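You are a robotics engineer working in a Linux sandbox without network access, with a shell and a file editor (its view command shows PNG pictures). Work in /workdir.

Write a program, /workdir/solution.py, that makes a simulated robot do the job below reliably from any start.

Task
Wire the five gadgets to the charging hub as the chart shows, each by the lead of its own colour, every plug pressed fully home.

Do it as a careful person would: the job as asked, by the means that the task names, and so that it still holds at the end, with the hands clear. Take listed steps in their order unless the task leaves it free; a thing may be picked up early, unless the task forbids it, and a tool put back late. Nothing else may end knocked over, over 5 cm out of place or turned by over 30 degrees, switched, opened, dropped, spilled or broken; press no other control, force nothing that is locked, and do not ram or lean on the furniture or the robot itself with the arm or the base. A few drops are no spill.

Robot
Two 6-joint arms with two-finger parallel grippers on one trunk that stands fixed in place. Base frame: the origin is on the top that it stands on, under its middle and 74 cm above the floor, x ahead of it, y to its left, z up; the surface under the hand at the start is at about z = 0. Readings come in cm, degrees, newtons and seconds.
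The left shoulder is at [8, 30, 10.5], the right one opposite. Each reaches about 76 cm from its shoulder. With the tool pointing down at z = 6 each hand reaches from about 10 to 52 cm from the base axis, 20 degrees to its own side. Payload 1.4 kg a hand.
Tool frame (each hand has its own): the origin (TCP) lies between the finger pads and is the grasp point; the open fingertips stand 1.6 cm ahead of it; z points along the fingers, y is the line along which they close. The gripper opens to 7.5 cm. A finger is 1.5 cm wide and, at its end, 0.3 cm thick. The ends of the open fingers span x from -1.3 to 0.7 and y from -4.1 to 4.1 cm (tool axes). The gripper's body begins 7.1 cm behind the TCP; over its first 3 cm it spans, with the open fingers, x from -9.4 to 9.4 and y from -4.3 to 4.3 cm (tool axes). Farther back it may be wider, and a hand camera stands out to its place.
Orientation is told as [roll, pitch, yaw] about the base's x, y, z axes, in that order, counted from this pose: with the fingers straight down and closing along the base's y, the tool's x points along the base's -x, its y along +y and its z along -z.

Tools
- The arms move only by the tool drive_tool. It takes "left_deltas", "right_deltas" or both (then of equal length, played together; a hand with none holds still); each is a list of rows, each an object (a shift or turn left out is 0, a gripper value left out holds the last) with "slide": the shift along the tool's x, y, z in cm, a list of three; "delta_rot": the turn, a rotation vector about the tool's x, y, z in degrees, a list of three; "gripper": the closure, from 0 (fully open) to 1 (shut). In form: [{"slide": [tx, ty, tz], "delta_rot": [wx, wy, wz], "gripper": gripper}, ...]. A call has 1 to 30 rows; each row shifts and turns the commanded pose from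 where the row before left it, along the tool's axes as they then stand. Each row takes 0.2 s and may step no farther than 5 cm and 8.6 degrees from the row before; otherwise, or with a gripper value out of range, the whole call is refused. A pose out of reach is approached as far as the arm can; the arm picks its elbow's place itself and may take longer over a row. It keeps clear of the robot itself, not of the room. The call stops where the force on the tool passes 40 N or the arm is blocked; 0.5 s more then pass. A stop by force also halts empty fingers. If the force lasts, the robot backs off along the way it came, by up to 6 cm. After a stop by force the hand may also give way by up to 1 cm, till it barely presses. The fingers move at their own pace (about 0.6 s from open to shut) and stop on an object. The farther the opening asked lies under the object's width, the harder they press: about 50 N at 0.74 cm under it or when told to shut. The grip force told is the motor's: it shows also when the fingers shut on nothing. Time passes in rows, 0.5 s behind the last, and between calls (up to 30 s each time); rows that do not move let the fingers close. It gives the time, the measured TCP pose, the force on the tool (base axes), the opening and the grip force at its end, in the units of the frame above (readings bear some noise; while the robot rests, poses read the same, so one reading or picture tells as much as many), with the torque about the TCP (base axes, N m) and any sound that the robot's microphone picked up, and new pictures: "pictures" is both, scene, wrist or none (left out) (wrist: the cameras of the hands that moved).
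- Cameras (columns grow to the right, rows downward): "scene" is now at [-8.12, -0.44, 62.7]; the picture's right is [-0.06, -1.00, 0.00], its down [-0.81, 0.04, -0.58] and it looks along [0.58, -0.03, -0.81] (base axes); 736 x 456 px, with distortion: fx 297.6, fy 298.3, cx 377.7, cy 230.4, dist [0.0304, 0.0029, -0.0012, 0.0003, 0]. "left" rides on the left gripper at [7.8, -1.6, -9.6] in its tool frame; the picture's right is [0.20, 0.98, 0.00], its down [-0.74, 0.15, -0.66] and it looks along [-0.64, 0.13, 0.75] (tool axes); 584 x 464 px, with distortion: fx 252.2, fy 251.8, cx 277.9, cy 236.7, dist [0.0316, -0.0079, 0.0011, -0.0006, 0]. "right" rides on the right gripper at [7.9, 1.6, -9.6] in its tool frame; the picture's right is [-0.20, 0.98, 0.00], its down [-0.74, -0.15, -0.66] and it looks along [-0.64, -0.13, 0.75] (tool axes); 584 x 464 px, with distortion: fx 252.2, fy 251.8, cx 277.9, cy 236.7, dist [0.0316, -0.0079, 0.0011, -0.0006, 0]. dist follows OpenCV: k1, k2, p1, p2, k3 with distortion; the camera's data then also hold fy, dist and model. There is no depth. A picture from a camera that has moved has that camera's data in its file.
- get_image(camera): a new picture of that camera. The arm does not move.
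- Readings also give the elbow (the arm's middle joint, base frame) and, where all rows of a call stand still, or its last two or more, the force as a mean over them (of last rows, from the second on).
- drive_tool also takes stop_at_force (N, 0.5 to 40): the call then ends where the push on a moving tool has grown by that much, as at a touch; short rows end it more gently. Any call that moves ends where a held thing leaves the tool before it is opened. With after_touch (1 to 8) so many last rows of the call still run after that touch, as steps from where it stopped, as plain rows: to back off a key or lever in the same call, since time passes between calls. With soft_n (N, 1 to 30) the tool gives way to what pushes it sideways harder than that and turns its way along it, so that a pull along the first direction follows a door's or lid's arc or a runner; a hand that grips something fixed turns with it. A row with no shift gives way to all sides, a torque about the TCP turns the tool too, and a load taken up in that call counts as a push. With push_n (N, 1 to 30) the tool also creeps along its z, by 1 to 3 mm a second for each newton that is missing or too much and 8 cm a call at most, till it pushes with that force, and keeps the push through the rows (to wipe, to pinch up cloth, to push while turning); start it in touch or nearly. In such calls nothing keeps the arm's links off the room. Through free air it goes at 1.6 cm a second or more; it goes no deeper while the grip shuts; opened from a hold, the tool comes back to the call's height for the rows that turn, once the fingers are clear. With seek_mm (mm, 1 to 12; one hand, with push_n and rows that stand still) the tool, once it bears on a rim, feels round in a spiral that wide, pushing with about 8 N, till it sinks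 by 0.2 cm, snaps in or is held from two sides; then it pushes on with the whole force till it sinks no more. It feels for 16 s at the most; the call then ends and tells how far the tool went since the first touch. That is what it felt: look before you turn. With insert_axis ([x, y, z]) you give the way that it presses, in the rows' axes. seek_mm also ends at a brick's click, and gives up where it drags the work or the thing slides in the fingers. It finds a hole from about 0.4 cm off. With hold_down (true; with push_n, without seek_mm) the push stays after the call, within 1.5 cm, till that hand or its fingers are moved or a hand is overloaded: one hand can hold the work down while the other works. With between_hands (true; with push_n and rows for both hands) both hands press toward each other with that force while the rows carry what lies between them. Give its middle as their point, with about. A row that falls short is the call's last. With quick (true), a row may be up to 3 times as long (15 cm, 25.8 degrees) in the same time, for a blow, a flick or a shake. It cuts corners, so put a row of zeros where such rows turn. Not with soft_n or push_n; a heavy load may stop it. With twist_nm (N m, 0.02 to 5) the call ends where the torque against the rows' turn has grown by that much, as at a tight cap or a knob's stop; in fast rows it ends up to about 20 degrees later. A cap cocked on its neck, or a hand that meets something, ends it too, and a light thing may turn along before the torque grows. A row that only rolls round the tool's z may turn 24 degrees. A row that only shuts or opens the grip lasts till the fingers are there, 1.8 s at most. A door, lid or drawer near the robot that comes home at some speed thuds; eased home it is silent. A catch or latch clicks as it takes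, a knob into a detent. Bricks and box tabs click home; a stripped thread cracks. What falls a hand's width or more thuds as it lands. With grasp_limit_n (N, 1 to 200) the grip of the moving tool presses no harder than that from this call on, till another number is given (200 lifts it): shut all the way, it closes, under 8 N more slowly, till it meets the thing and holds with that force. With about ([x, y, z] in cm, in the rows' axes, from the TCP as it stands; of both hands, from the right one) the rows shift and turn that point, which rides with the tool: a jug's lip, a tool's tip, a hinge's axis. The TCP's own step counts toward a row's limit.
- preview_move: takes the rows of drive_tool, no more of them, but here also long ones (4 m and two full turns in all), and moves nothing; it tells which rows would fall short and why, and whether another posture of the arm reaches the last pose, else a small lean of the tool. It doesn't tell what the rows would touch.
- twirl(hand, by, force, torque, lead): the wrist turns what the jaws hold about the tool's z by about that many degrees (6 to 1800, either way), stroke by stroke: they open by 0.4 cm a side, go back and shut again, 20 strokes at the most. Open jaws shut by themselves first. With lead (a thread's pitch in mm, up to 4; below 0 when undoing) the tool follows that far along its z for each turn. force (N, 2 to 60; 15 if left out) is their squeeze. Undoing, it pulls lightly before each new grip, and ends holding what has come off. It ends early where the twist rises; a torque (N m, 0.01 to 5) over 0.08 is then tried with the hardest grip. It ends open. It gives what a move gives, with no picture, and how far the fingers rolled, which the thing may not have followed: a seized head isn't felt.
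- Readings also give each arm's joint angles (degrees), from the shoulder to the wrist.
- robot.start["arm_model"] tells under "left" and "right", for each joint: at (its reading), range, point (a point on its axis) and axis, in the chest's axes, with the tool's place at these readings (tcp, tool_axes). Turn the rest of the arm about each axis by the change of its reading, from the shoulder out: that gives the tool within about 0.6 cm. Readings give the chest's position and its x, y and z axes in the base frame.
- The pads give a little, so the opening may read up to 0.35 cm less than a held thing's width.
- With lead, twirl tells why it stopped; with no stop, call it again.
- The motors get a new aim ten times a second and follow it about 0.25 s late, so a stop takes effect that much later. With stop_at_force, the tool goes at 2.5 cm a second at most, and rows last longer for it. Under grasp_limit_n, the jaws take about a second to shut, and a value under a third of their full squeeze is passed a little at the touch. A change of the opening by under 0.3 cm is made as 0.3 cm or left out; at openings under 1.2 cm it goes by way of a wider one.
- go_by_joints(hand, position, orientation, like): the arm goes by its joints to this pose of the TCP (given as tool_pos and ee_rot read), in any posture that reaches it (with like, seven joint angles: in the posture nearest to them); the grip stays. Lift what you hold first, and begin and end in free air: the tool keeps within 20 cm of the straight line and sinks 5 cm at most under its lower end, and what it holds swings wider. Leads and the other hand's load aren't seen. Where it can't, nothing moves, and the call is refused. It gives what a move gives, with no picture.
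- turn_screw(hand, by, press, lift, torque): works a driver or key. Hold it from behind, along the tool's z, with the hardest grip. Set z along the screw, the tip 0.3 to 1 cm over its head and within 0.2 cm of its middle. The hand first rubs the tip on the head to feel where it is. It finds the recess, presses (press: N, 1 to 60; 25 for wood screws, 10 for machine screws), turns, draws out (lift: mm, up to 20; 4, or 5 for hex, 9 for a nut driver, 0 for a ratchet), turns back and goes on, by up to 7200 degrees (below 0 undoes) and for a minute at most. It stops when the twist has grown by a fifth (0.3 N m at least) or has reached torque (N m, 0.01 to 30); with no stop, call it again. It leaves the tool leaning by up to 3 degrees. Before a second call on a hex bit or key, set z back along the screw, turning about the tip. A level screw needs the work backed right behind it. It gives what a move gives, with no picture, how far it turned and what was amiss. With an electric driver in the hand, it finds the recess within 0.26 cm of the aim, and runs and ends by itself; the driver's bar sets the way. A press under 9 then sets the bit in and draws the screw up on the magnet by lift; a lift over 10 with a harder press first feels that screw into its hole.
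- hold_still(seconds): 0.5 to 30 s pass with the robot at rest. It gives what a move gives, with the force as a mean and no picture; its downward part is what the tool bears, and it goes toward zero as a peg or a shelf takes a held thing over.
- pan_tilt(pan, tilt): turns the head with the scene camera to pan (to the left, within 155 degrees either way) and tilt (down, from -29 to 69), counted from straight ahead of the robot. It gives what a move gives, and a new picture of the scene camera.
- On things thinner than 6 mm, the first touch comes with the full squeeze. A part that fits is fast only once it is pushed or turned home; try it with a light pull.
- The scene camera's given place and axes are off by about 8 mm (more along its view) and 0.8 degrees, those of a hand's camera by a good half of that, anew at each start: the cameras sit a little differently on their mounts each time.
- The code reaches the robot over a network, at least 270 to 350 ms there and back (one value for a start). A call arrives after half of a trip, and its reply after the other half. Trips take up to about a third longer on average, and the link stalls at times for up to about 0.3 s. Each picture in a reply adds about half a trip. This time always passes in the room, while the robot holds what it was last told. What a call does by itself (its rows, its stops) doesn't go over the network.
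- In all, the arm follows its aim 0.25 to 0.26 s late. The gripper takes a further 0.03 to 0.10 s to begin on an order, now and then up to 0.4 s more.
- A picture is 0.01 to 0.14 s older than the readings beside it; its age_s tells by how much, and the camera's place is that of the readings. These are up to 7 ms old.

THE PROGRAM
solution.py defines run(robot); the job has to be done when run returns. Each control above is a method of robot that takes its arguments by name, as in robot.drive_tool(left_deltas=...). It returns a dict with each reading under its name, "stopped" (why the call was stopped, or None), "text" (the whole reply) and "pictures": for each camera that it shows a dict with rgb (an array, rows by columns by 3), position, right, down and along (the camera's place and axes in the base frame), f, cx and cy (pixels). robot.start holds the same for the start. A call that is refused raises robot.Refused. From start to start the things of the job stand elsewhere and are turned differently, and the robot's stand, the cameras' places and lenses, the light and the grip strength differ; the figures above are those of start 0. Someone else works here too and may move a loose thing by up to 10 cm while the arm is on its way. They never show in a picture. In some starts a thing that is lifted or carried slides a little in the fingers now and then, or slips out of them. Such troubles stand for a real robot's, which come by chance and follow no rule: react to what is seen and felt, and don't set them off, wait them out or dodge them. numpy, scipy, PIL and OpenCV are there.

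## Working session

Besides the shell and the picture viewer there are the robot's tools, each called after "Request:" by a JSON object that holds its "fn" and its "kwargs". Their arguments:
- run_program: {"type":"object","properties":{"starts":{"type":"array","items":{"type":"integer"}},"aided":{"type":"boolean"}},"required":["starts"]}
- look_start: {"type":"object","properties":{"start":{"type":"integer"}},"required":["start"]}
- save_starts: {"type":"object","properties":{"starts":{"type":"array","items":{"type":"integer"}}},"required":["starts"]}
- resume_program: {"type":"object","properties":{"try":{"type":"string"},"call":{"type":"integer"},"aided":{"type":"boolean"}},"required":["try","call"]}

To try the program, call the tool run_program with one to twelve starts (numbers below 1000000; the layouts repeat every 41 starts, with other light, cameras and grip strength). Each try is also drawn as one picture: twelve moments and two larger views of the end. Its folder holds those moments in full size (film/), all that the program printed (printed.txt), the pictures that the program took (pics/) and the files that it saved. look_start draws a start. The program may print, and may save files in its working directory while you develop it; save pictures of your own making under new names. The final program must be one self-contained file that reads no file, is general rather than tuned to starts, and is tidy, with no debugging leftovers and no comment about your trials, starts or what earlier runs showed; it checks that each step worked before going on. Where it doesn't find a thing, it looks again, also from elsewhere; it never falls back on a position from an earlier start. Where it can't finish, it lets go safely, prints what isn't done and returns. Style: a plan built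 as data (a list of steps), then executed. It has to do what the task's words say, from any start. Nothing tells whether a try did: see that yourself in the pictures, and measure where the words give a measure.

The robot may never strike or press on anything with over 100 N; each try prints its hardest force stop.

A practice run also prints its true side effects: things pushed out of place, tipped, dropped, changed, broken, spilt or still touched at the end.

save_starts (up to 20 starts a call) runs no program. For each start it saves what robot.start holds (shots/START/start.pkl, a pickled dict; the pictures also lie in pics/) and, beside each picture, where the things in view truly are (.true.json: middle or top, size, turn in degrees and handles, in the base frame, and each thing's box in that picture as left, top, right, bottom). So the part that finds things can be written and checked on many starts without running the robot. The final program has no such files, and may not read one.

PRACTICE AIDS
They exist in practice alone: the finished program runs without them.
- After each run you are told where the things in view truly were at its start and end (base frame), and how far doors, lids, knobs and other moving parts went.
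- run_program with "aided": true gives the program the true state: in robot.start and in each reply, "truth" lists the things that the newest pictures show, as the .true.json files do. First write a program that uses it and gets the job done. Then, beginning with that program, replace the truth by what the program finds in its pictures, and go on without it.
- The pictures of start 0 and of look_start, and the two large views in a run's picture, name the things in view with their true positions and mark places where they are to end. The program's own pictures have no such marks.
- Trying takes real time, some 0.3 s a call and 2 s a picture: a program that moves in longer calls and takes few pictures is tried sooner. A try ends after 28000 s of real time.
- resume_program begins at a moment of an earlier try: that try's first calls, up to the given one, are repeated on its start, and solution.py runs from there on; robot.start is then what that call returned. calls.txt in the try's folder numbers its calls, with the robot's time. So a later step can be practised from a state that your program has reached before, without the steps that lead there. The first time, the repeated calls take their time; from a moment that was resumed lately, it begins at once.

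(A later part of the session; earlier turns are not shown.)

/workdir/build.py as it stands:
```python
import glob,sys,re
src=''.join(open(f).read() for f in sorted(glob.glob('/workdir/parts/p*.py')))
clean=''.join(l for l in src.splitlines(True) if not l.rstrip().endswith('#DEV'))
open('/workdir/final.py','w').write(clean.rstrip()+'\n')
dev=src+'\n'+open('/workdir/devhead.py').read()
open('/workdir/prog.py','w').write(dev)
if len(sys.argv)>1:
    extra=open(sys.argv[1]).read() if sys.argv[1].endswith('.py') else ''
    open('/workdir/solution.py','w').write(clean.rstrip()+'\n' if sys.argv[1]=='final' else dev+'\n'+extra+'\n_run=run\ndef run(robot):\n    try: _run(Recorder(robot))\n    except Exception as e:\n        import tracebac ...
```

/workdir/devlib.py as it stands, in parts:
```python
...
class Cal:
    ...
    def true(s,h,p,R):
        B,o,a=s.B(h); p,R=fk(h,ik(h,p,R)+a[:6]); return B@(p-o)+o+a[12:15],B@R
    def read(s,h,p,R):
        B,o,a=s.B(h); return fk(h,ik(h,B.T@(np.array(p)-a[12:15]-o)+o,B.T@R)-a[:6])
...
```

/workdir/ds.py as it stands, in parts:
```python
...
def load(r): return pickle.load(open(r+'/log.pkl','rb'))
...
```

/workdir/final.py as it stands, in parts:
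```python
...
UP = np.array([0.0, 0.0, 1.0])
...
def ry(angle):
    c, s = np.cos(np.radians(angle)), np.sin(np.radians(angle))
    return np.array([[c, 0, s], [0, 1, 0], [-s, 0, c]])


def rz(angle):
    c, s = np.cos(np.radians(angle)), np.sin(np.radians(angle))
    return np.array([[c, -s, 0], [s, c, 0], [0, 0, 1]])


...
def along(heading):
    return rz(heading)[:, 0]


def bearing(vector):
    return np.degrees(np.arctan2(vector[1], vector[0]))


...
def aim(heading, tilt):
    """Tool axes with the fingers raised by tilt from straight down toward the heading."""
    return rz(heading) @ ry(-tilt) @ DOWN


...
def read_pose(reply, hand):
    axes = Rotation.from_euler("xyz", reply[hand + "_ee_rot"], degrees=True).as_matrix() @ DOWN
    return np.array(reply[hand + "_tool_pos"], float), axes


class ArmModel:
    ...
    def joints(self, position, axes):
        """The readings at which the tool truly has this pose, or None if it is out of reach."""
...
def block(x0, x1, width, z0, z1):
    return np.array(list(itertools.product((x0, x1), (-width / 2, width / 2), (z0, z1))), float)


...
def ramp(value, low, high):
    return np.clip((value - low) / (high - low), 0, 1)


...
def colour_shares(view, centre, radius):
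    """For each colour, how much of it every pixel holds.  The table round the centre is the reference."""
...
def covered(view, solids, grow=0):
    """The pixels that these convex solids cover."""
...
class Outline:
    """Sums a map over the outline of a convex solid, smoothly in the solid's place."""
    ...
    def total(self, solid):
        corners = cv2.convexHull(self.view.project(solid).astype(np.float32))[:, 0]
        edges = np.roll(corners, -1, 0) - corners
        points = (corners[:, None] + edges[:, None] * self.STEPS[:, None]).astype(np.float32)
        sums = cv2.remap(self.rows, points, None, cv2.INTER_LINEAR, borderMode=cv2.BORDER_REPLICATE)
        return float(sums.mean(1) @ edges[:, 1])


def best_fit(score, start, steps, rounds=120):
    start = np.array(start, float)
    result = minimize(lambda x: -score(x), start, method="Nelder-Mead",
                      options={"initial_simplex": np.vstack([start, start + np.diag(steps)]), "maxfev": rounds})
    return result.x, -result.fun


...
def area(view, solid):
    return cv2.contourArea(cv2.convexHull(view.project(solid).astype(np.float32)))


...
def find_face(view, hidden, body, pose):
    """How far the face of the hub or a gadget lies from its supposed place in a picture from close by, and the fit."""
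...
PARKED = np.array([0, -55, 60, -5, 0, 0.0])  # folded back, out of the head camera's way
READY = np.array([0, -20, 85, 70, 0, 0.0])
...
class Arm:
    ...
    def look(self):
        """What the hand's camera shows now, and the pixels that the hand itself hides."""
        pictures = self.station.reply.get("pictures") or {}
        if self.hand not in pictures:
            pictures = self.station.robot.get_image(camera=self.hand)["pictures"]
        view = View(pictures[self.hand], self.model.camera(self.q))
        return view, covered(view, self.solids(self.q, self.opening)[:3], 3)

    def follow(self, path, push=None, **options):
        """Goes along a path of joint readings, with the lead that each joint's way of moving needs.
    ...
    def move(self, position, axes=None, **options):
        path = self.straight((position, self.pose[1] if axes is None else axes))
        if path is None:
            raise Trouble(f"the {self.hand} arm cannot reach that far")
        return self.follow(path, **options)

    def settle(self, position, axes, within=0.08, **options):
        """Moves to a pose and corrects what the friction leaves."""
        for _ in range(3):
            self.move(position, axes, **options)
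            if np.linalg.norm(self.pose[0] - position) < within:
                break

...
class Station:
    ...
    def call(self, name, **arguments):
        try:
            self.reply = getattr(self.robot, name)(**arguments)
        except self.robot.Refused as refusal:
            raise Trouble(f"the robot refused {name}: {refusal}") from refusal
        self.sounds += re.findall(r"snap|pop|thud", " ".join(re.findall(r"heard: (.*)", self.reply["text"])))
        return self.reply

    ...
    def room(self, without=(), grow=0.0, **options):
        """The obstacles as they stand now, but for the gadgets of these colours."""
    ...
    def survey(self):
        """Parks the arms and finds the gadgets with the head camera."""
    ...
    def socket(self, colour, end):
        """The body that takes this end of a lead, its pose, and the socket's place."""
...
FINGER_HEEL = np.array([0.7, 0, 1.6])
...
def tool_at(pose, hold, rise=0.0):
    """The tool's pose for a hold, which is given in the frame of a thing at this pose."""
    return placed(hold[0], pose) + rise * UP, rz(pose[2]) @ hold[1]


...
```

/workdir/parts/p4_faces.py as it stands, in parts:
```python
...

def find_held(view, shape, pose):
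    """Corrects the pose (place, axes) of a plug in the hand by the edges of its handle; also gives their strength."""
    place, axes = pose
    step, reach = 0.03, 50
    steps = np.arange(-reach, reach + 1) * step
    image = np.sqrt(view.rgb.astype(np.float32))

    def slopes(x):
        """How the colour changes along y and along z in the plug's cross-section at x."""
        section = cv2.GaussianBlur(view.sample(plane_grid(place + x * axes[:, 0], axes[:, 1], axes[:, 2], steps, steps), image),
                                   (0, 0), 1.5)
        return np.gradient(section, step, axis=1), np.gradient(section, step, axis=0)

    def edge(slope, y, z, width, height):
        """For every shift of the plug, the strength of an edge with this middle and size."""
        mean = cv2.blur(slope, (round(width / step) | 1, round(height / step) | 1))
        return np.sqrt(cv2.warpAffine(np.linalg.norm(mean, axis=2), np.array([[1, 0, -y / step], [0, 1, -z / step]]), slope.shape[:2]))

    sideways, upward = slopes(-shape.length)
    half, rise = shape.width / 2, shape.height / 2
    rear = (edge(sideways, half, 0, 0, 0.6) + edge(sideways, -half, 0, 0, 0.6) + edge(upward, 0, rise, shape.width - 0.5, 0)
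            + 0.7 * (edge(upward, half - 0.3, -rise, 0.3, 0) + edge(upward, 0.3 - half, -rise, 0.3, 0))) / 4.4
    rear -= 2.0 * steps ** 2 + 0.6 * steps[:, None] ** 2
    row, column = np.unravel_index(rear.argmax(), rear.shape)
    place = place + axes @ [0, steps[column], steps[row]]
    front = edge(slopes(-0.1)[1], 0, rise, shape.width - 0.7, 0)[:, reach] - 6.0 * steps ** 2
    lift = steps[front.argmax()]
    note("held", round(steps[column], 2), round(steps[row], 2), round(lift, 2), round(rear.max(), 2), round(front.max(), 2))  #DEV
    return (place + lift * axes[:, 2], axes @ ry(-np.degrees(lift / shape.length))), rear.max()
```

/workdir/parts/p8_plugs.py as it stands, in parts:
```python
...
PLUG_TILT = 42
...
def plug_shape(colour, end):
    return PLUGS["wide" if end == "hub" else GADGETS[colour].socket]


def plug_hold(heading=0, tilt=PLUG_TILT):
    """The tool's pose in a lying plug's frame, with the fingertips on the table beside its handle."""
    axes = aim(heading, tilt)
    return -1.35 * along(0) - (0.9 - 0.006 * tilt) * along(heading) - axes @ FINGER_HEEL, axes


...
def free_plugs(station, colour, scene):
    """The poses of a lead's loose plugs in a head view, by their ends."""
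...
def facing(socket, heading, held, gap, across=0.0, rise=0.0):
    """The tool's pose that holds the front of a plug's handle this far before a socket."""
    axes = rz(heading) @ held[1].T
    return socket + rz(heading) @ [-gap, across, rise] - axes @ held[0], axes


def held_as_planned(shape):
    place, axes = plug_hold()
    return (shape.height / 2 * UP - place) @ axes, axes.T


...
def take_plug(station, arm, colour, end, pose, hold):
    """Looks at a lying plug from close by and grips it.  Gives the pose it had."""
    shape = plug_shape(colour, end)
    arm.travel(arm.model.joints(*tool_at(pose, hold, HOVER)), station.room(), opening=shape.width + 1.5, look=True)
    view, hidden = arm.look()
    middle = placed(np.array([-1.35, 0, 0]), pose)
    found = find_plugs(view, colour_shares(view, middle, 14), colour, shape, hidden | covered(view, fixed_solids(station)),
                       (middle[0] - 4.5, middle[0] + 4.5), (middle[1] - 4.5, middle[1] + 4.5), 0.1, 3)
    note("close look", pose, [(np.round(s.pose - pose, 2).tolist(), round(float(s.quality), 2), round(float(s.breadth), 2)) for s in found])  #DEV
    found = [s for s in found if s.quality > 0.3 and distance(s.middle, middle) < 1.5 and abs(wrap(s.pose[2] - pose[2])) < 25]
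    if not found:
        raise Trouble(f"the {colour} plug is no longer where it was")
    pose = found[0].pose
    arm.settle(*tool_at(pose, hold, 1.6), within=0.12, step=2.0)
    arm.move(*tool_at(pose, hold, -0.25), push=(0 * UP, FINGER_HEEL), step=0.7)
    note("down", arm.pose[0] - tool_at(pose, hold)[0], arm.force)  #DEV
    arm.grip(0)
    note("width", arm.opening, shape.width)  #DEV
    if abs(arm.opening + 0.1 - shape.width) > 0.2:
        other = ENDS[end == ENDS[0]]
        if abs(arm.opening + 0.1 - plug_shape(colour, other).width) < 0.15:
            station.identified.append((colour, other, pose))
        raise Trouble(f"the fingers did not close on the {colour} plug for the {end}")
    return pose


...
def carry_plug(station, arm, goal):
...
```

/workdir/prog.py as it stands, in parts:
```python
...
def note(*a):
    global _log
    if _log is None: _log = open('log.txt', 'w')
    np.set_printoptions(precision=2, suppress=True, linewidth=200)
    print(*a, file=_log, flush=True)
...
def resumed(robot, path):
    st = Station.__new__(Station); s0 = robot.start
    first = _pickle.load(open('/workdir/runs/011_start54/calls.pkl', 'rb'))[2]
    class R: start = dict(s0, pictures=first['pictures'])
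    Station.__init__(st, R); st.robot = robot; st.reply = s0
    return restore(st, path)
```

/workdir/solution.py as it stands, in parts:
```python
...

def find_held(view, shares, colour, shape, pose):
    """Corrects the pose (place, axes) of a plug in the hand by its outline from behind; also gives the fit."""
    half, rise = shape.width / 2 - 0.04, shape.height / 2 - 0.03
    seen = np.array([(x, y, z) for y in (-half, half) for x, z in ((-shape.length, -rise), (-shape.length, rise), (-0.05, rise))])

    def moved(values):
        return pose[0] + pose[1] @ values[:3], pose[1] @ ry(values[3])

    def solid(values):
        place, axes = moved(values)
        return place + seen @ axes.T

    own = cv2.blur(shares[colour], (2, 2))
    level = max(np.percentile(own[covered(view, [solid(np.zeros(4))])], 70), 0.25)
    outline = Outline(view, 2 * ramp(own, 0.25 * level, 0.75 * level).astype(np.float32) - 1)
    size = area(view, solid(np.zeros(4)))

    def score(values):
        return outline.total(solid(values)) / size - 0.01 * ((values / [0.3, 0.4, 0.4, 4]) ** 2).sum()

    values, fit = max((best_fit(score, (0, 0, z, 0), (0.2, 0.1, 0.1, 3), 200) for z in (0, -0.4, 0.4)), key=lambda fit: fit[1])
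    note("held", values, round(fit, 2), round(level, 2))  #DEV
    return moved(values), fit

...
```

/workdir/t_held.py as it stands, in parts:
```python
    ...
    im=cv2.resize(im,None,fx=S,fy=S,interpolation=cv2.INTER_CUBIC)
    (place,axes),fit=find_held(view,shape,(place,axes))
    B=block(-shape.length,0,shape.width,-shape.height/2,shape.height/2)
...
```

View /workdir/v/a.png

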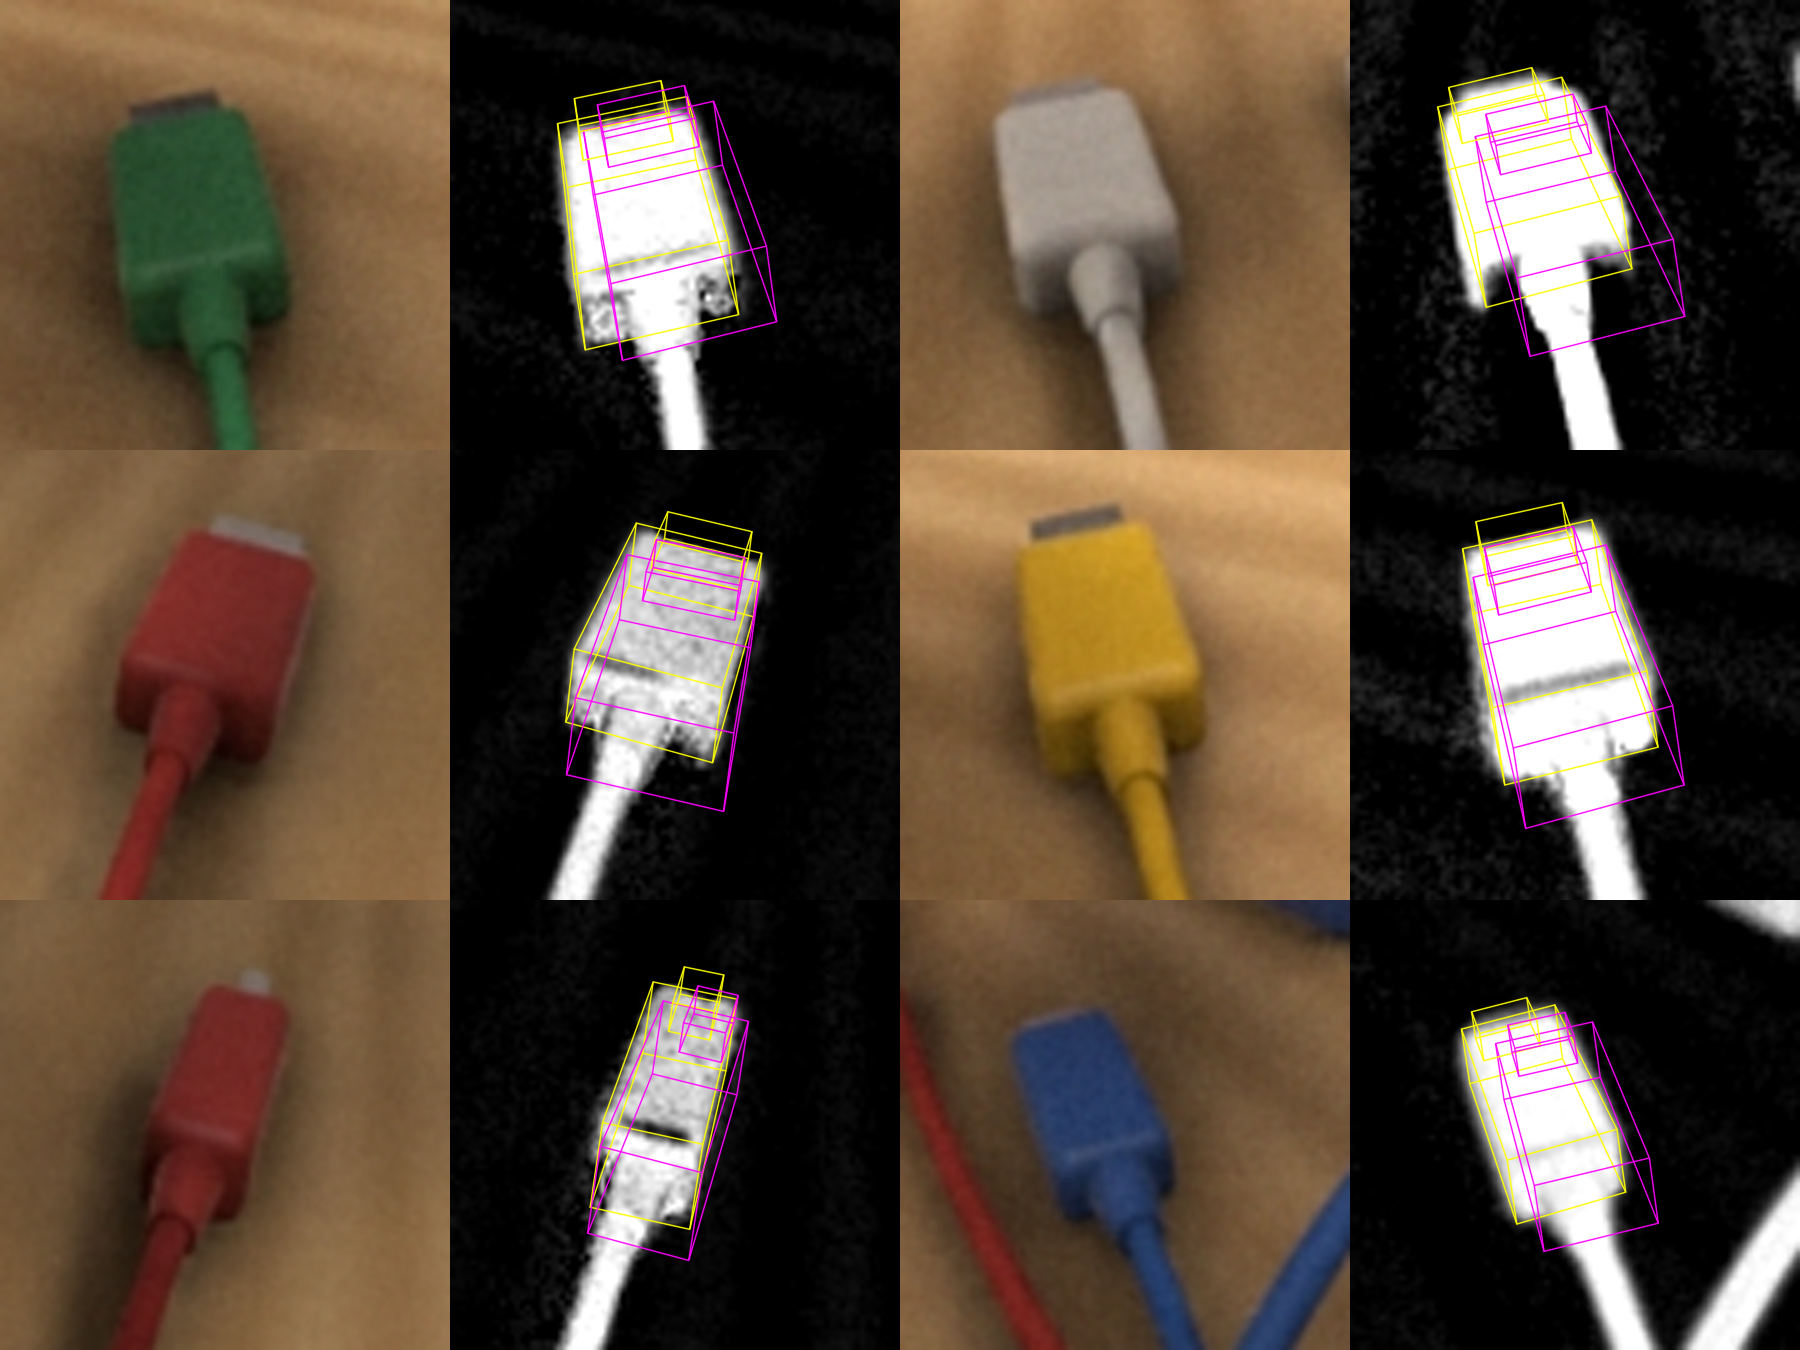

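```bash
cd /workdir && grep -E "^(close look|down|TAKE|RELAY)" runs/014_start0/log.txt | cut -c1-100 | sed 's/  */ /g' | head -50; cat t_val.py; python3 -c "
import json
for t in json.load(open('start0/pics/000_scene.true.json' if __import__('os').path.exists('start0/pics/000_scene.true.json') else __import__('glob').glob('shots/0/pics/*scene.true.json')[0])): print(t)
" | cut -c1-220 | head -30
```

```text
RELAY green hub [ 36.84 -12.65 103.13] [36. -6.65 0. ] right [ 0.34 0. -0.94]
close look [ 36.84 -12.65 103.13] [([-0.37, 0.38, -1.14], 1.0, 1.85), ([4.24, 1.29, -14.4], 0.43, 1.
down [0.08 0.03 0.14] [ 1.6 -0.7 6.2]
TAKE green hub [36.61 -5.57 39.19] right
close look [36.61 -5.57 39.19] [([0.0, 0.37, -1.83], 1.0, 1.84)]
down [-0.13 0.08 0.06] [-4. -3.7 9.4]
TAKE blue gadget [34.09 35. 79.52] left
close look [34.09 35. 79.52] [([-4.39, 1.05, -6.83], 1.0, 2.11), ([-0.1, 0.11, -0.45], 1.0, 1.43)]
down [-0. -0.04 -0.04] [-0.9 -1. 6.1]
TAKE blue hub [29.67 33.51 68.75] left
close look [29.67 33.51 68.75] [([-0.06, 0.08, -2.78], 1.0, 1.91)]
down [-0.02 0.05 -0.01] [-1.2 -2.4 7.2]
TAKE white hub [21.07 1.13 96.94] right
close look [21.07 1.13 96.94] [([-0.47, 0.8, 0.94], 1.0, 2.04), ([4.32, 0.61, -13.19], 1.0, 1.84)]
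down [-0.04 0.25 0.33] [ 0.1 -4.4 8.6]
TAKE white gadget [ 27.49 5.08 114.51] right
close look [ 27.49 5.08 114.51] [([-0.5, 0.45, 4.54], 1.0, 1.58)]
down [ 0.04 -0.05 0.27] [ 0.4 -2.5 5. ]
TAKE red gadget [24.08 41.04 80.33] left
close look [24.08 41.04 80.33] [([-4.62, 0.64, -0.23], 1.0, 1.82), ([-0.16, 0.37, 2.95], 0.93, 1.08)
down [-0.04 -0.03 0.03] [-1.3 -2.4 8.1]
TAKE red hub [19.37 41.3 92.14] left
close look [19.37 41.3 92.14] [([-0.05, 0.68, -3.79], 1.0, 1.65)]
down [0.06 0.01 0.15] [-0.7 -5.1 9.4]
RELAY yellow gadget [ 16.86 -11.28 89.34] [ 33. -14.28 0. ] right [ 0. 0. -1.]
RELAY yellow hub [ 13.07 -11.33 88.01] [21. -5.33 0. ] right [ 0. 0. -1.]
close look [ 13.07 -11.33 88.01] [([0.01, 0.46, 3.2], 1.0, 1.97), ([3.51, 0.38, 11.53], 0.55, 1.52)
down [-0.13 -0.29 0.48] [-0.8 -1.5 11.7]
TAKE yellow hub [20.93 -4.57 36.9 ] right
close look [20.93 -4.57 36.9 ] [([0.43, 0.38, -1.31], 1.0, 1.91)]
down [-0.01 0.08 0.35] [-5.3 -5. 12.3]
TAKE green hub [37.17 -0.67 63.46] right
close look [37.17 -0.67 63.46] [([-0.08, 0.51, -5.12], 1.0, 1.86)]
down [0.68 0.47 0.92] [-0.8 -1.4 5.9]
RELAY blue gadget [38.52 17.81 67.9 ] [36. 20.81 15. ] right [ 0.67 0. -0.74]
close look [38.52 17.81 67.9 ] [([-0.16, 0.64, 3.79], 1.0, 1.54), ([-3.05, -6.19, -198.27], -0.01, 0
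down [0.1 0.42 0.58] [0. 0.5 3. ]
TAKE blue gadget [35.66 21.53 37.96] left
close look [35.66 21.53 37.96] [([-0.07, 0.1, -0.65], 1.0, 1.49)]
down [-0.06 0.03 -0.09] [-2.4 -0.8 5.7]
TAKE white hub [38.33 -2.71 43.65] right
close look [38.33 -2.71 43.65] [([0.72, 1.75, -9.63], 1.0, 2.28), ([-0.78, 1.0, 46.34], 0.61, 2.58)]
TAKE red gadget [36.37 30.56 66.14] left
close look [36.37 30.56 66.14] [([-0.12, 0.03, 1.51], 1.0, 1.12)]
down [-0.19 0.04 -0.12] [-1.1 -1.1 4.5]
TAKE red hub [ 37.05 5.27 -52.91] left
close look [ 37.05 5.27 -52.91] [([0.29, -0.36, 2.43], 0.75, 1.77)]
down [ 0.77 -0.38 0.56] [0.8 0.1 1.6]
RELAY yellow gadget [ 21.32 -10.95 -55.65] [ 33. -13.95 0. ] left [ 0.67 0. -0.74]
close look [ 21.32 -10.95 -55.65] [([0.52, -0.41, 5.27], 1.0, 1.34)]
import sys; from t_cal import *
for run_ in sys.argv[1:]:
    C=calls(run_); M,S=shots_of(C); E=pickle.load(open(run_+'/cal.pkl','rb'))
    for h in M: M[h].errors=E[h]
    T=truths(C); print(run_, {h:np.round(m.errors,1).tolist() for h,m in M.items()})
    res={}
    for m,at,p in S:
        v=View(p,m.camera(at)); nm=getattr(m,'hand','scene')
        for c in ('red','blue','green','yellow'):
            for k in ('wide','small'):
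                t=T.get(f'{c} {k} plug')
                if t is None: continue
                shape=PLUGS['wide' if k=='wide' else GADGETS[c].socket]
                mid=np.array(t['centre'])
                if not v.shows(mid,30) or np.linalg.norm(mid-v.position)>(45 if nm!='scene' else 100): continue
                try: sh=colour_shares(v,mid,15)
                except Trouble: continue
                f=find_plugs(v,sh,c,shape,np.zeros(v.rgb.shape[:2],bool),(mid[0]-2.5,mid[0]+2.5),(mid[1]-2.5,mid[1]+2.5),0.1,1)
                if f and f[0].quality>0.6:
                    hd=t['yaw']+90
                    front=mid[:2]+along(hd)[:2]*(t['size'][2]/2-shape.tip)
                    res.setdefault(nm,[]).append([*(f[0].pose[:2]-front),wrap(f[0].pose[2]-hd)])
    for nm,r in res.items():
        r=np.array(r); print('  ',nm,len(r),'median',np.median(r,0),'mad',1.48*np.median(abs(r-np.median(r,0)),0))
time_s
things
```

```bash
cd /workdir && python3 - <<'EOF'
s=open('parts/p4_faces.py').read()
i=s.index('def find_held')
s=s[:i]+'''def find_held(view, shares, colour, shape, pose):
    """Corrects the place of a plug in the hand by the lower half of its handle's rear; also gives the fit.

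    The top is no guide: seen at so flat an angle it mirrors the room.
    """
    place, axes = pose

    def solid(shift, margin=0.0):
        half, bottom = shape.width / 2 - 0.03 + margin, 0.03 - shape.height / 2 - margin
        return place + (shift + block(-shape.length, 0.7 - shape.length, 2 * half, bottom, 0.1)) @ axes.T

    own = shares[colour]
    level = max(np.percentile(own[covered(view, [solid(np.zeros(3), 0.2)])], 80), 0.25)
    outline = Outline(view, 2 * ramp(own, 0.25 * level, 0.75 * level).astype(np.float32) - 1)

    def score(shift):
        inner, outer = solid(shift), solid(shift, 0.25)
        return (2 * outline.total(inner) - outline.total(outer)) / area(view, outer) - 0.02 * ((shift / [0.5, 0.3, 0.5]) ** 2).sum()

    shift, fit = max((best_fit(score, (0, 0, z), (0.3, 0.1, 0.1)) for z in (0, -0.4, 0.4)), key=lambda fit: fit[1])
    note("held", shift, round(fit, 2), round(level, 2))  #DEV
    return (place + axes @ shift, axes), fit
'''
open('parts/p4_faces.py','w').write(s)
s=open('t_held.py').read()
s=s.replace("find_held(view,shape,(place,axes))","find_held(view,colour_shares(view,st.socket(colour,end)[2]-[10,0,0],12),colour,shape,(place,axes))")
open('t_held.py','w').write(s)
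EOF
python3 build.py; python3 t_held.py | sed 's/  */ /g'
```

```text
108 green hub r held [-0.12 0.04 0.06] 0.74 0.82 face [-0.18 0.23 0. ] 0.55 tip [-5.08 -0.11 0.96] 0.08
120 green hub r held [-0.08 0.03 0.04] 0.67 0.85 face [ 0.8 -0.34 0.28] 0.59 tip [-0. 0.22 0.32] 0.08
123 green hub r held [-0.02 0. 0.02] 0.7 0.81 face [-0.25 0.08 0.05] 0.57 tip [-5.11 -0.2 1.36] 0.08
137 green hub r held [-0.04 0. 0.03] 0.67 0.85 face [ 0.82 -0.34 0.26] 0.6 tip [0.01 0.18 0.75] 0.07
140 green hub r held [-0.14 0.03 0.06] 0.73 0.8 face [-0.06 0.18 0.08] 0.57 tip [-5.37 -0.1 1.41] 0.07
154 green hub r held [0.01 0.01 0.06] 0.61 0.78 face [ 0.73 -0.39 0.26] 0.6 tip [0.12 0.5 1.04] 0.07
157 green hub r held [ 0.12 -0.01 0.02] 0.67 0.73 face [-0.1 0.22 0.05] 0.58 tip [-5.2 -0.14 1.92] 0.07
171 green hub r held [-0.08 0.03 0.06] 0.6 0.79 face [ 0.72 -0.4 0.21] 0.6 tip [0.02 0.37 0.96] 0.07
174 green hub r held [-0.14 0.03 0.07] 0.61 0.72 face [-0.02 0.2 -0.01] 0.58 tip [-5.61 -0.06 1.85] 0.07
186 green hub r held [-0.2 0.05 0.08] 0.71 0.83 face [ 0.85 -0.27 0.23] 0.61 tip [-0.15 0.05 0.74] 0.07
202 blue gadget l held [0.03 0.12 0.23] 0.59 0.86 face [ 0.24 0.16 -0.22] 0.49 tip [-5.64 -5.32 1.05] 0.07
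738 blue gadget l held [-0. 0.12 0.29] 0.59 0.89 face [ 0.34 0.33 -0.17] 0.54 tip [-5.72 -5.35 1.49] 0.06
229 blue hub l held [-0.06 0.17 0.17] 0.75 0.84 face [-0.16 -0.04 -0.05] 0.6 tip [-5.13 0.52 0.9 ] 0.07
243 blue hub l held [-0.12 0.14 0.16] 0.77 0.7 face [0.54 0.04 0.44] 0.53 tip [-0.11 -0.34 -0.36] 0.07
246 blue hub l held [-0.16 0.14 0.2 ] 0.76 0.75 face [-0.19 0.07 0.01] 0.67 tip [-4.85 -0.33 1.21] 0.08
259 blue hub l held [-0.16 0.13 0.17] 0.78 0.7 face [-0.09 0.03 0.12] 0.53 tip [ 0.98 -0.02 0.01] 0.07
274 white hub r held [-0.55 0.04 0.02] 0.66 0.85 face [ 0.16 -0.05 -0.02] 0.57 tip [-6.16 -0.12 0.73] 0.08
288 white hub r held [-0.54 -0. -0. ] 0.68 0.97 face [ 0.89 -0.26 0.24] 0.68 tip [ 0.02 -0.12 1.18] 0.07
291 white hub r held [-0.58 0.02 0.02] 0.66 0.81 face [0.02 0.28 0.01] 0.63 tip [-5.77 -0.15 1.79] 0.08
303 white hub r held [-0.38 -0.04 -0.03] 0.64 0.98 face [ 0.83 -0.27 0.27] 0.66 tip [0.25 0.26 1.13] 0.07
306 white hub r held [-0.48 -0.01 0. ] 0.61 0.82 face [ 0.01 0.17 -0.02] 0.62 tip [-5.51 -0.18 1.83] 0.08
320 white hub r held [-0.46 -0.02 0.05] 0.66 0.96 face [ 0.86 -0.25 0.24] 0.66 tip [0.12 0.11 1.16] 0.07
372 white gadget r held [-0.13 0.07 0.04] 0.49 0.71 face [-0.01 0.23 -0.05] 0.49 tip [-5.15 6.21 1.37] 0.07
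385 red gadget l held [-0.14 0.15 0.15] 0.66 0.87 face [ 0.02 -0.04 -0.08] 0.52 tip [-5.28 -7.3 1.14] 0.07
775 red gadget l held [0.27 0.14 0.09] 0.61 0.88 face [-0.02 0.18 -0.15] 0.53 tip [-4.88 -7.35 1.26] 0.07
412 red hub l held [-0.26 0.16 0.09] 0.75 0.87 face [-0.3 -0.06 0.05] 0.47 tip [-4.98 0.23 1.68] 0.08
424 red hub l held [-0.26 0.16 0.14] 0.75 0.86 face [0.22 0.11 0.32] 0.47 tip [ 0.32 -0.39 0.91] 0.08
427 red hub l held [-0.21 0.17 0.1 ] 0.74 0.87 face [-0.27 0.01 -0.02] 0.51 tip [-5.13 0.01 1.67] 0.08
441 red hub l held [-0.35 0.15 0.15] 0.73 0.84 face [0.21 0.21 0.21] 0.53 tip [ 0.2 -0.36 1.3 ] 0.08
526 yellow hub r held [-0.26 0.05 -0.04] 0.75 1.0 face [ 0.09 -0.05 0.09] 0.55 tip [-5.28 0.77 1.81] 0.08
540 yellow hub r held [-0.42 0.04 -0. ] 0.7 1.0 face [ 0.31 -0.35 0.17] 0.6 tip [0.41 0.08 1. ] 0.07
543 yellow hub r held [-0.27 0.02 -0.03] 0.72 1.0 face [-0.21 0.23 0.12] 0.53 tip [-5.13 -0.15 1.51] 0.07
557 yellow hub r held [-0.28 0.03 -0.06] 0.71 1.0 face [ 0.3 -0.38 0.11] 0.6 tip [0.55 0.12 1.26] 0.08
832 yellow hub l held [-0.27 0.16 0.12] 0.73 1.0 face [-0.02 0.16 0.07] 0.58 tip [-5.32 -0.03 1.32] 0.08
846 yellow hub l held [-0.38 0.13 0.11] 0.7 1.0 face [0.48 0.12 0.37] 0.54 tip [-0.14 -0.25 0.52] 0.07
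819 yellow gadget r held [0.1 0.06 0.04] 0.66 0.98 face [ 0.24 -0.05 0.01] 0.5 tip [-5.2 6.07 0.99] 0.05
```

View /workdir/v/a.png

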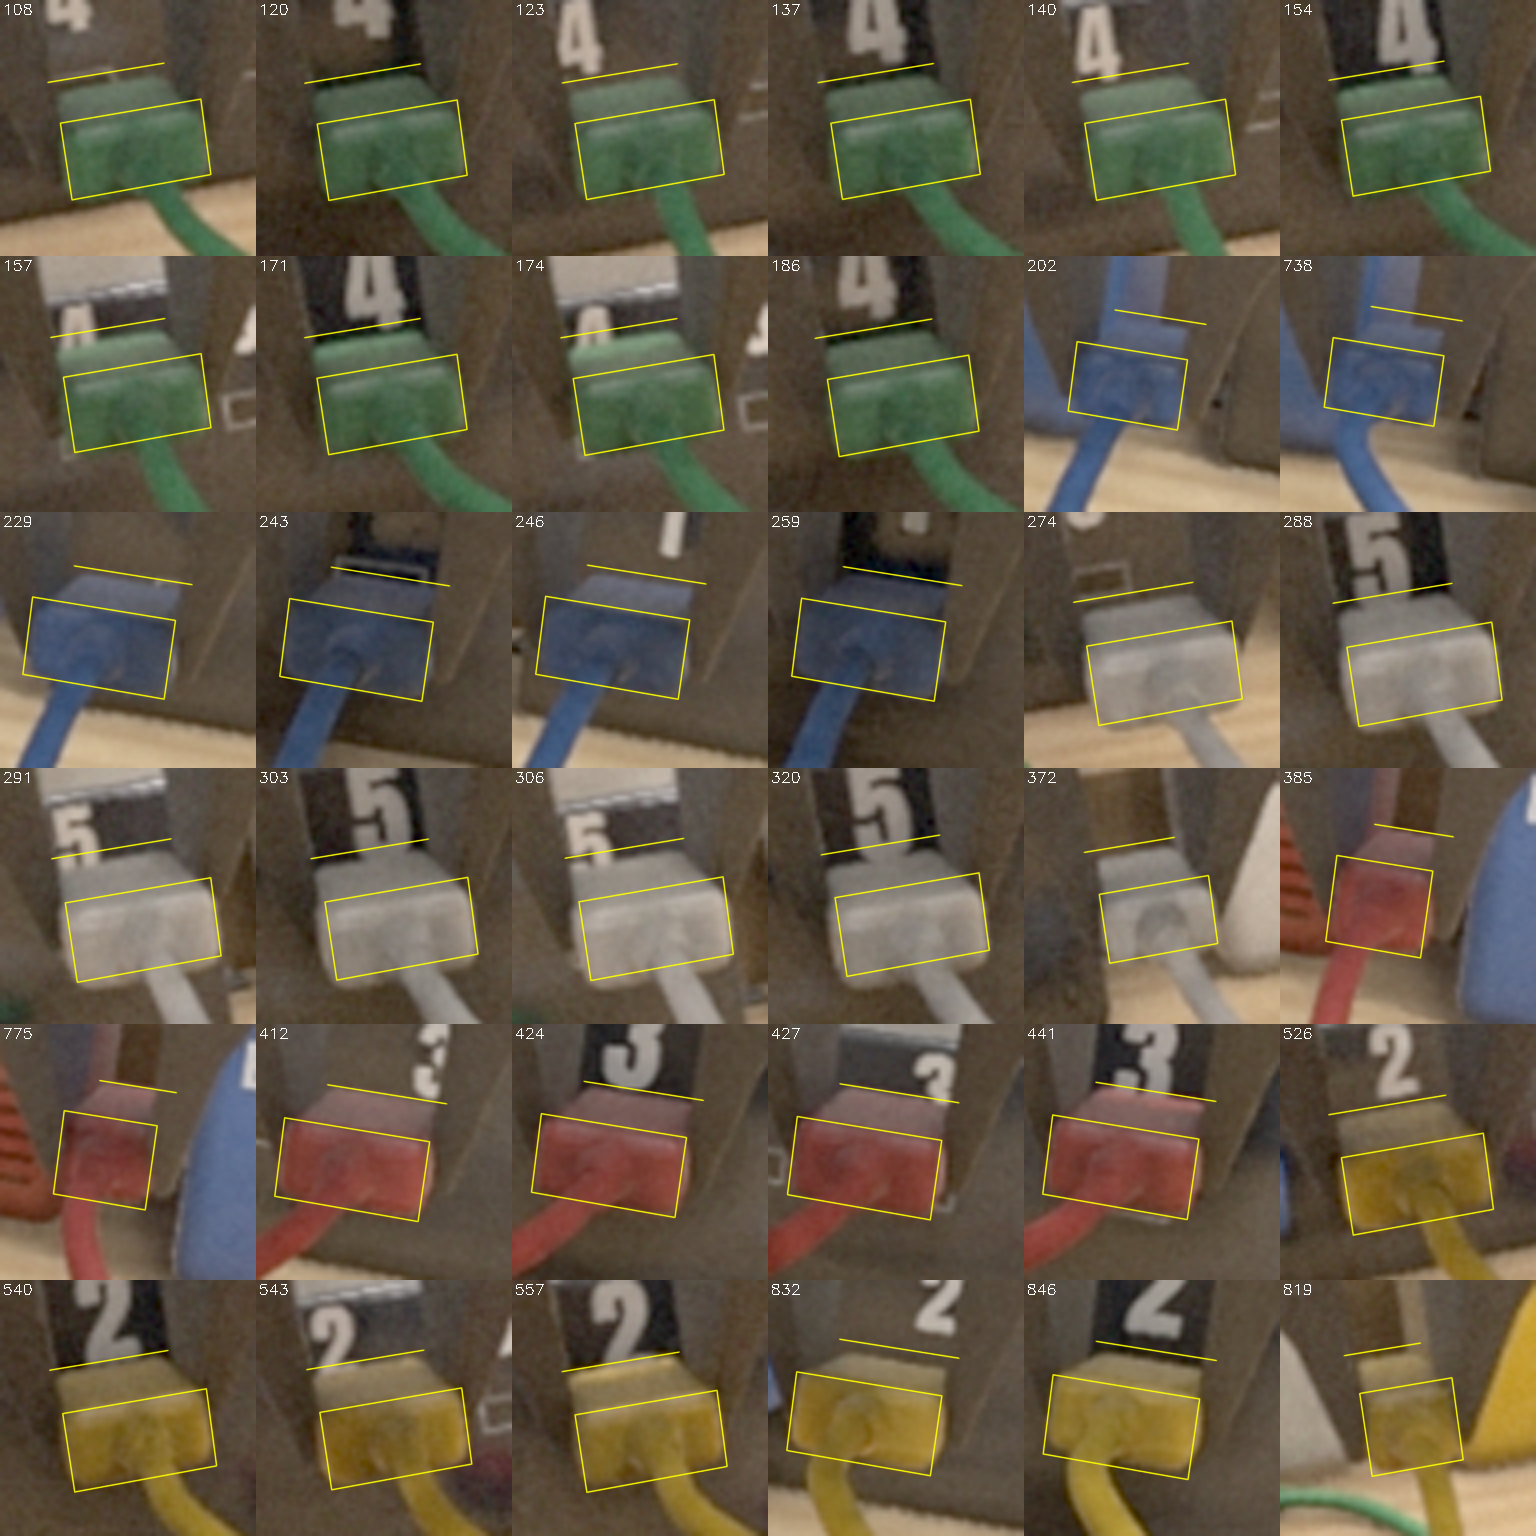

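```bash
cd /workdir
python3 - <<'EOF'
s=open('/workdir/parts/p8_plugs.py').read()
s=s.replace("return -1.35 * along(0) - (0.9 - 0.006 * tilt) * along(heading) - axes @ FINGER_HEEL, axes",
            "return -1.35 * along(0) - 0.9 * along(heading) - axes @ FINGER_HEEL, axes")
s=s.replace('''def held_as_planned(shape):
    place, axes = plug_hold()
''','''def held_as_planned(shape, tilt=PLUG_TILT):
    place, axes = plug_hold(0, tilt)
''')
s=s.replace('''    pose = found[0].pose
    arm.settle(*tool_at(pose, hold, 1.6), within=0.12, step=2.0)
    arm.move(*tool_at(pose, hold, -0.25), push=(0 * UP, FINGER_HEEL), step=0.7)
''','''    # The hand's slanting view is sure across its line of sight; along it, the head's steep one is better.
    sight_line = along(bearing(middle - view.position))
    pose = found[0].pose - 0.75 * np.clip((found[0].pose - pose) @ sight_line, -0.8, 0.8) * sight_line
    arm.settle(*tool_at(pose, hold, 1.6), within=0.12, step=2.0)
    arm.move(*tool_at(pose, hold, -0.25), push=(0 * UP, FINGER_HEEL), step=0.7)
''')
open('/workdir/parts/p8_plugs.py','w').write(s)
EOF
cat > x.py <<'EOF'
def run(robot):
    st = resumed(robot, '/workdir/runs/014_start0/state99.pkl')
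    colour, end = 'green', 'hub'
    st.survey(); pose = free_plugs(st, colour, st.scene)[end]; arm = st.arms[1]
    take_plug(st, arm, colour, end, pose, plug_hold())
    shape = plug_shape(colour, end); body, bpose, socket0 = st.socket(colour, end); hd = bpose[2]
    ax = arm.pose[1]; tilt = np.degrees(np.arctan2(-ax[2, 0], -ax[2, 2])); note('tilt', tilt)
    S = dict(held=held_as_planned(shape, tilt), socket=socket0)
    def tip():
        p, a = arm.pose
        return (p + a @ S['held'][0] + shape.tip * (a @ S['held'][1])[:, 0] - S['socket']) @ rz(hd)
    def measure(update, what):
        view, hidden = arm.look(); p, a = arm.pose
        (place, axes), fit = find_held(view, colour_shares(view, socket0 - [10, 0, 0], 12), colour, shape, (p + a @ S['held'][0], a @ S['held'][1]))
        plug = place + block(-3.6, 0, shape.width, -0.6, 0.6) @ axes.T
        shift, ffit = find_face(view, hidden | covered(view, [plug]), body, bpose)
        if update == 2: S['held'] = ((place - p) @ a, a.T @ axes)
        if update: S['socket'] = socket0 + shift
        note('SEEN', what, 'by picture', tip() + S['socket'] - socket0 - shift, 'by readings', tip(), round(float(ffit), 2), arm.force)
    def at(gap, o=(0, 0)): return facing(S['socket'], hd, S['held'], gap, *o)
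    def press(gap, o, f, **k): arm.move(*at(gap, o), push=(f * along(hd), S['held'][0]), **k)
    def approach(o):
        arm.move(*at(shape.tip + 1.0, o), step=1.0)
        arm.settle(*at(shape.tip + 0.25, o), within=0.06, step=0.5)
        note('ready', o, tip())
        press(shape.tip, o, 2.5, step=0.5, look=True); measure(0, 'touch')
    def ramp_up(o):
        n = st.sounds.count('snap'); t = tip()
        press(0.3, t[1:], 20, step=1.2, still=2); ok = st.sounds.count('snap') > n
        note('RESULT', o, ok, tip(), arm.force); leave(ok)
    def leave(ok):
        t = tip()
        if ok:
            press(0, (0, 0), 0, step=2.0, look=True); measure(0, 'home')
            for f in (-5, -8, -11, -14, -18):
                n = st.sounds.count('pop'); press(0.3, (0, 0), f, step=1.5)
                if st.sounds.count('pop') > n: note('popped', f); break
        else: press(shape.tip, (0, 0), 0, step=2.0)
        arm.move(*at(shape.tip + 2.0), step=2.0)
        arm.move(*at(shape.tip + 1.0), step=1.0, look=True); measure(2, 'near')
    far = at(7, (0, 1))
    for dt in (-20, 0):
        p, a = far; pl = p + a @ S['held'][0]; a2 = a @ ry(0); a2 = aim(hd, tilt + dt)
        carry_plug(st, arm, (pl - a2 @ S['held'][0], a2)); measure(2 if dt == 0 else 0, f'far {dt}')
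    arm.move(*at(shape.tip + 1.0), step=1.5, look=True); measure(2, 'near')
    for o in [(0, 0), (0, 0.2), (0, -0.2), (0.2, 0), (-0.2, 0), (0, 0.35), (0, -0.35), (0.35, 0), (-0.35, 0)]:
        approach(o); ramp_up(o)
    for o, f in [((0.3, 0.4), 2.5), ((-0.3, -0.4), 5)]:
        approach(o)
        th = np.arange(1, 37) * 30.0; r = np.linspace(0.15, 0.8, 36)
        for k in range(0, 36, 3):
            path = [arm.model.joints(*at(shape.tip, (o[0] + r[j] * np.cos(np.radians(th[j])), o[1] + r[j] * np.sin(np.radians(th[j]))))) for j in range(k, k + 3)]
            arm.follow(path, push=(f * along(hd), S['held'][0]), step=0.4)
            note('dither', f, np.round([o[0] + r[k + 2] * np.cos(np.radians(th[k + 2])), o[1] + r[k + 2] * np.sin(np.radians(th[k + 2]))], 2), tip(), arm.force)
        measure(0, 'dithered'); ramp_up(o)
    for o in [(0.25, 0.3), (-0.3, -0.3)]:
        arm.move(*at(shape.tip + 1.0, o), step=1.0)
        arm.settle(*at(shape.tip + 0.25, o), within=0.06, step=0.5); note('ready', o, tip())
        n = st.sounds.count('snap')
        r = st.call('drive_tool', right_deltas=[{}] * 5, push_n=20, seek_mm=6, insert_axis=(along(hd) @ arm.pose[1]).tolist(), pictures='wrist')
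        measure(0, 'seek'); ok = st.sounds.count('snap') > n; note('SEEK', ok, r['stopped'])
        p, a = read_pose(st.reply, 'right')
        st.call('drive_tool', right_deltas=[{'slide': (-0.05 * along(hd) @ arm.pose[1]).tolist()}]); note('after', tip(), arm.force)
        arm.told = arm.q; leave(ok)
EOF
python3 build.py x.py && python3 -c "import solution"
```

```text
(no output)
```

Request:
{"fn": "resume_program", "kwargs": {"try": "runs/014_start0", "call": 99}}

```text
start 0: the program ran to its end; ended at 584 s after 154 calls; force stops 0; side effects: green plug a is still touched; picture: runs/015_start0/film.png
truly, at the start (base frame, cm): red lead middle [21.7, 26.8, 0.2]; red small plug middle [23.9, 40.2, 0.6], turned 0.0 degrees; blue lead middle [30.1, 24.4, 0.2]; blue wide plug middle [29.6, 34.5, 0.5], turned -10.0 degrees; blue small plug middle [33.9, 33.6, 0.5], turned -10.0 degrees; white lead middle [24.0, -9.8, 0.2]; white wide plug middle [21.2, -0.1, 0.5], turned 4.0 degrees; white small plug middle [25.6, 0.0, 0.5], turned 4.0 degrees; yellow lead middle [15.7, -26.2, 0.2]; yellow wide plug middle [13.3, -12.3, 0.5], turned 1.0 degrees; yellow small plug middle [17.7, -12.2, 0.6], turned 1.0 degrees; green lead middle [35.9, -27.3, 0.2]; green wide plug middle [37.0, -13.8, 0.5], turned 12.0 degrees; green small plug middle [41.3, -13.0, 0.5], turned 12.0 degrees; emergency lantern middle [45.6, -22.6, 7.5], turned -85.0 degrees; pocket radio middle [45.0, 32.5, 4.3], turned -94.0 degrees
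truly, at the end (base frame, cm): red lead middle [21.7, 26.8, 0.2]; red wide plug middle [19.5, 40.2, 0.5], turned 0.0 degrees; red small plug middle [23.9, 40.2, 0.6], turned 0.0 degrees; blue lead middle [30.1, 24.4, 0.2]; blue wide plug middle [29.6, 34.5, 0.5], turned -10.0 degrees; blue small plug middle [33.9, 33.6, 0.5], turned -10.0 degrees; white lead middle [24.1, -9.8, 0.2]; white wide plug middle [21.2, -0.1, 0.5], turned 4.0 degrees; white small plug middle [25.6, 0.0, 0.5], turned 4.0 degrees; yellow lead middle [15.4, -26.3, 0.2]; yellow wide plug middle [13.3, -12.3, 0.5], turned 1.0 degrees; yellow small plug middle [15.0, -12.6, 0.6], turned 11.0 degrees; green lead middle [28.7, -10.4, 0.8]; green wide plug middle [41.1, 1.3, 3.8], turned -93.0 degrees; green small plug middle [41.8, -12.8, 0.5], turned -27.0 degrees; wifi router middle [48.1, -12.2, 7.3], turned -90.0 degrees
```

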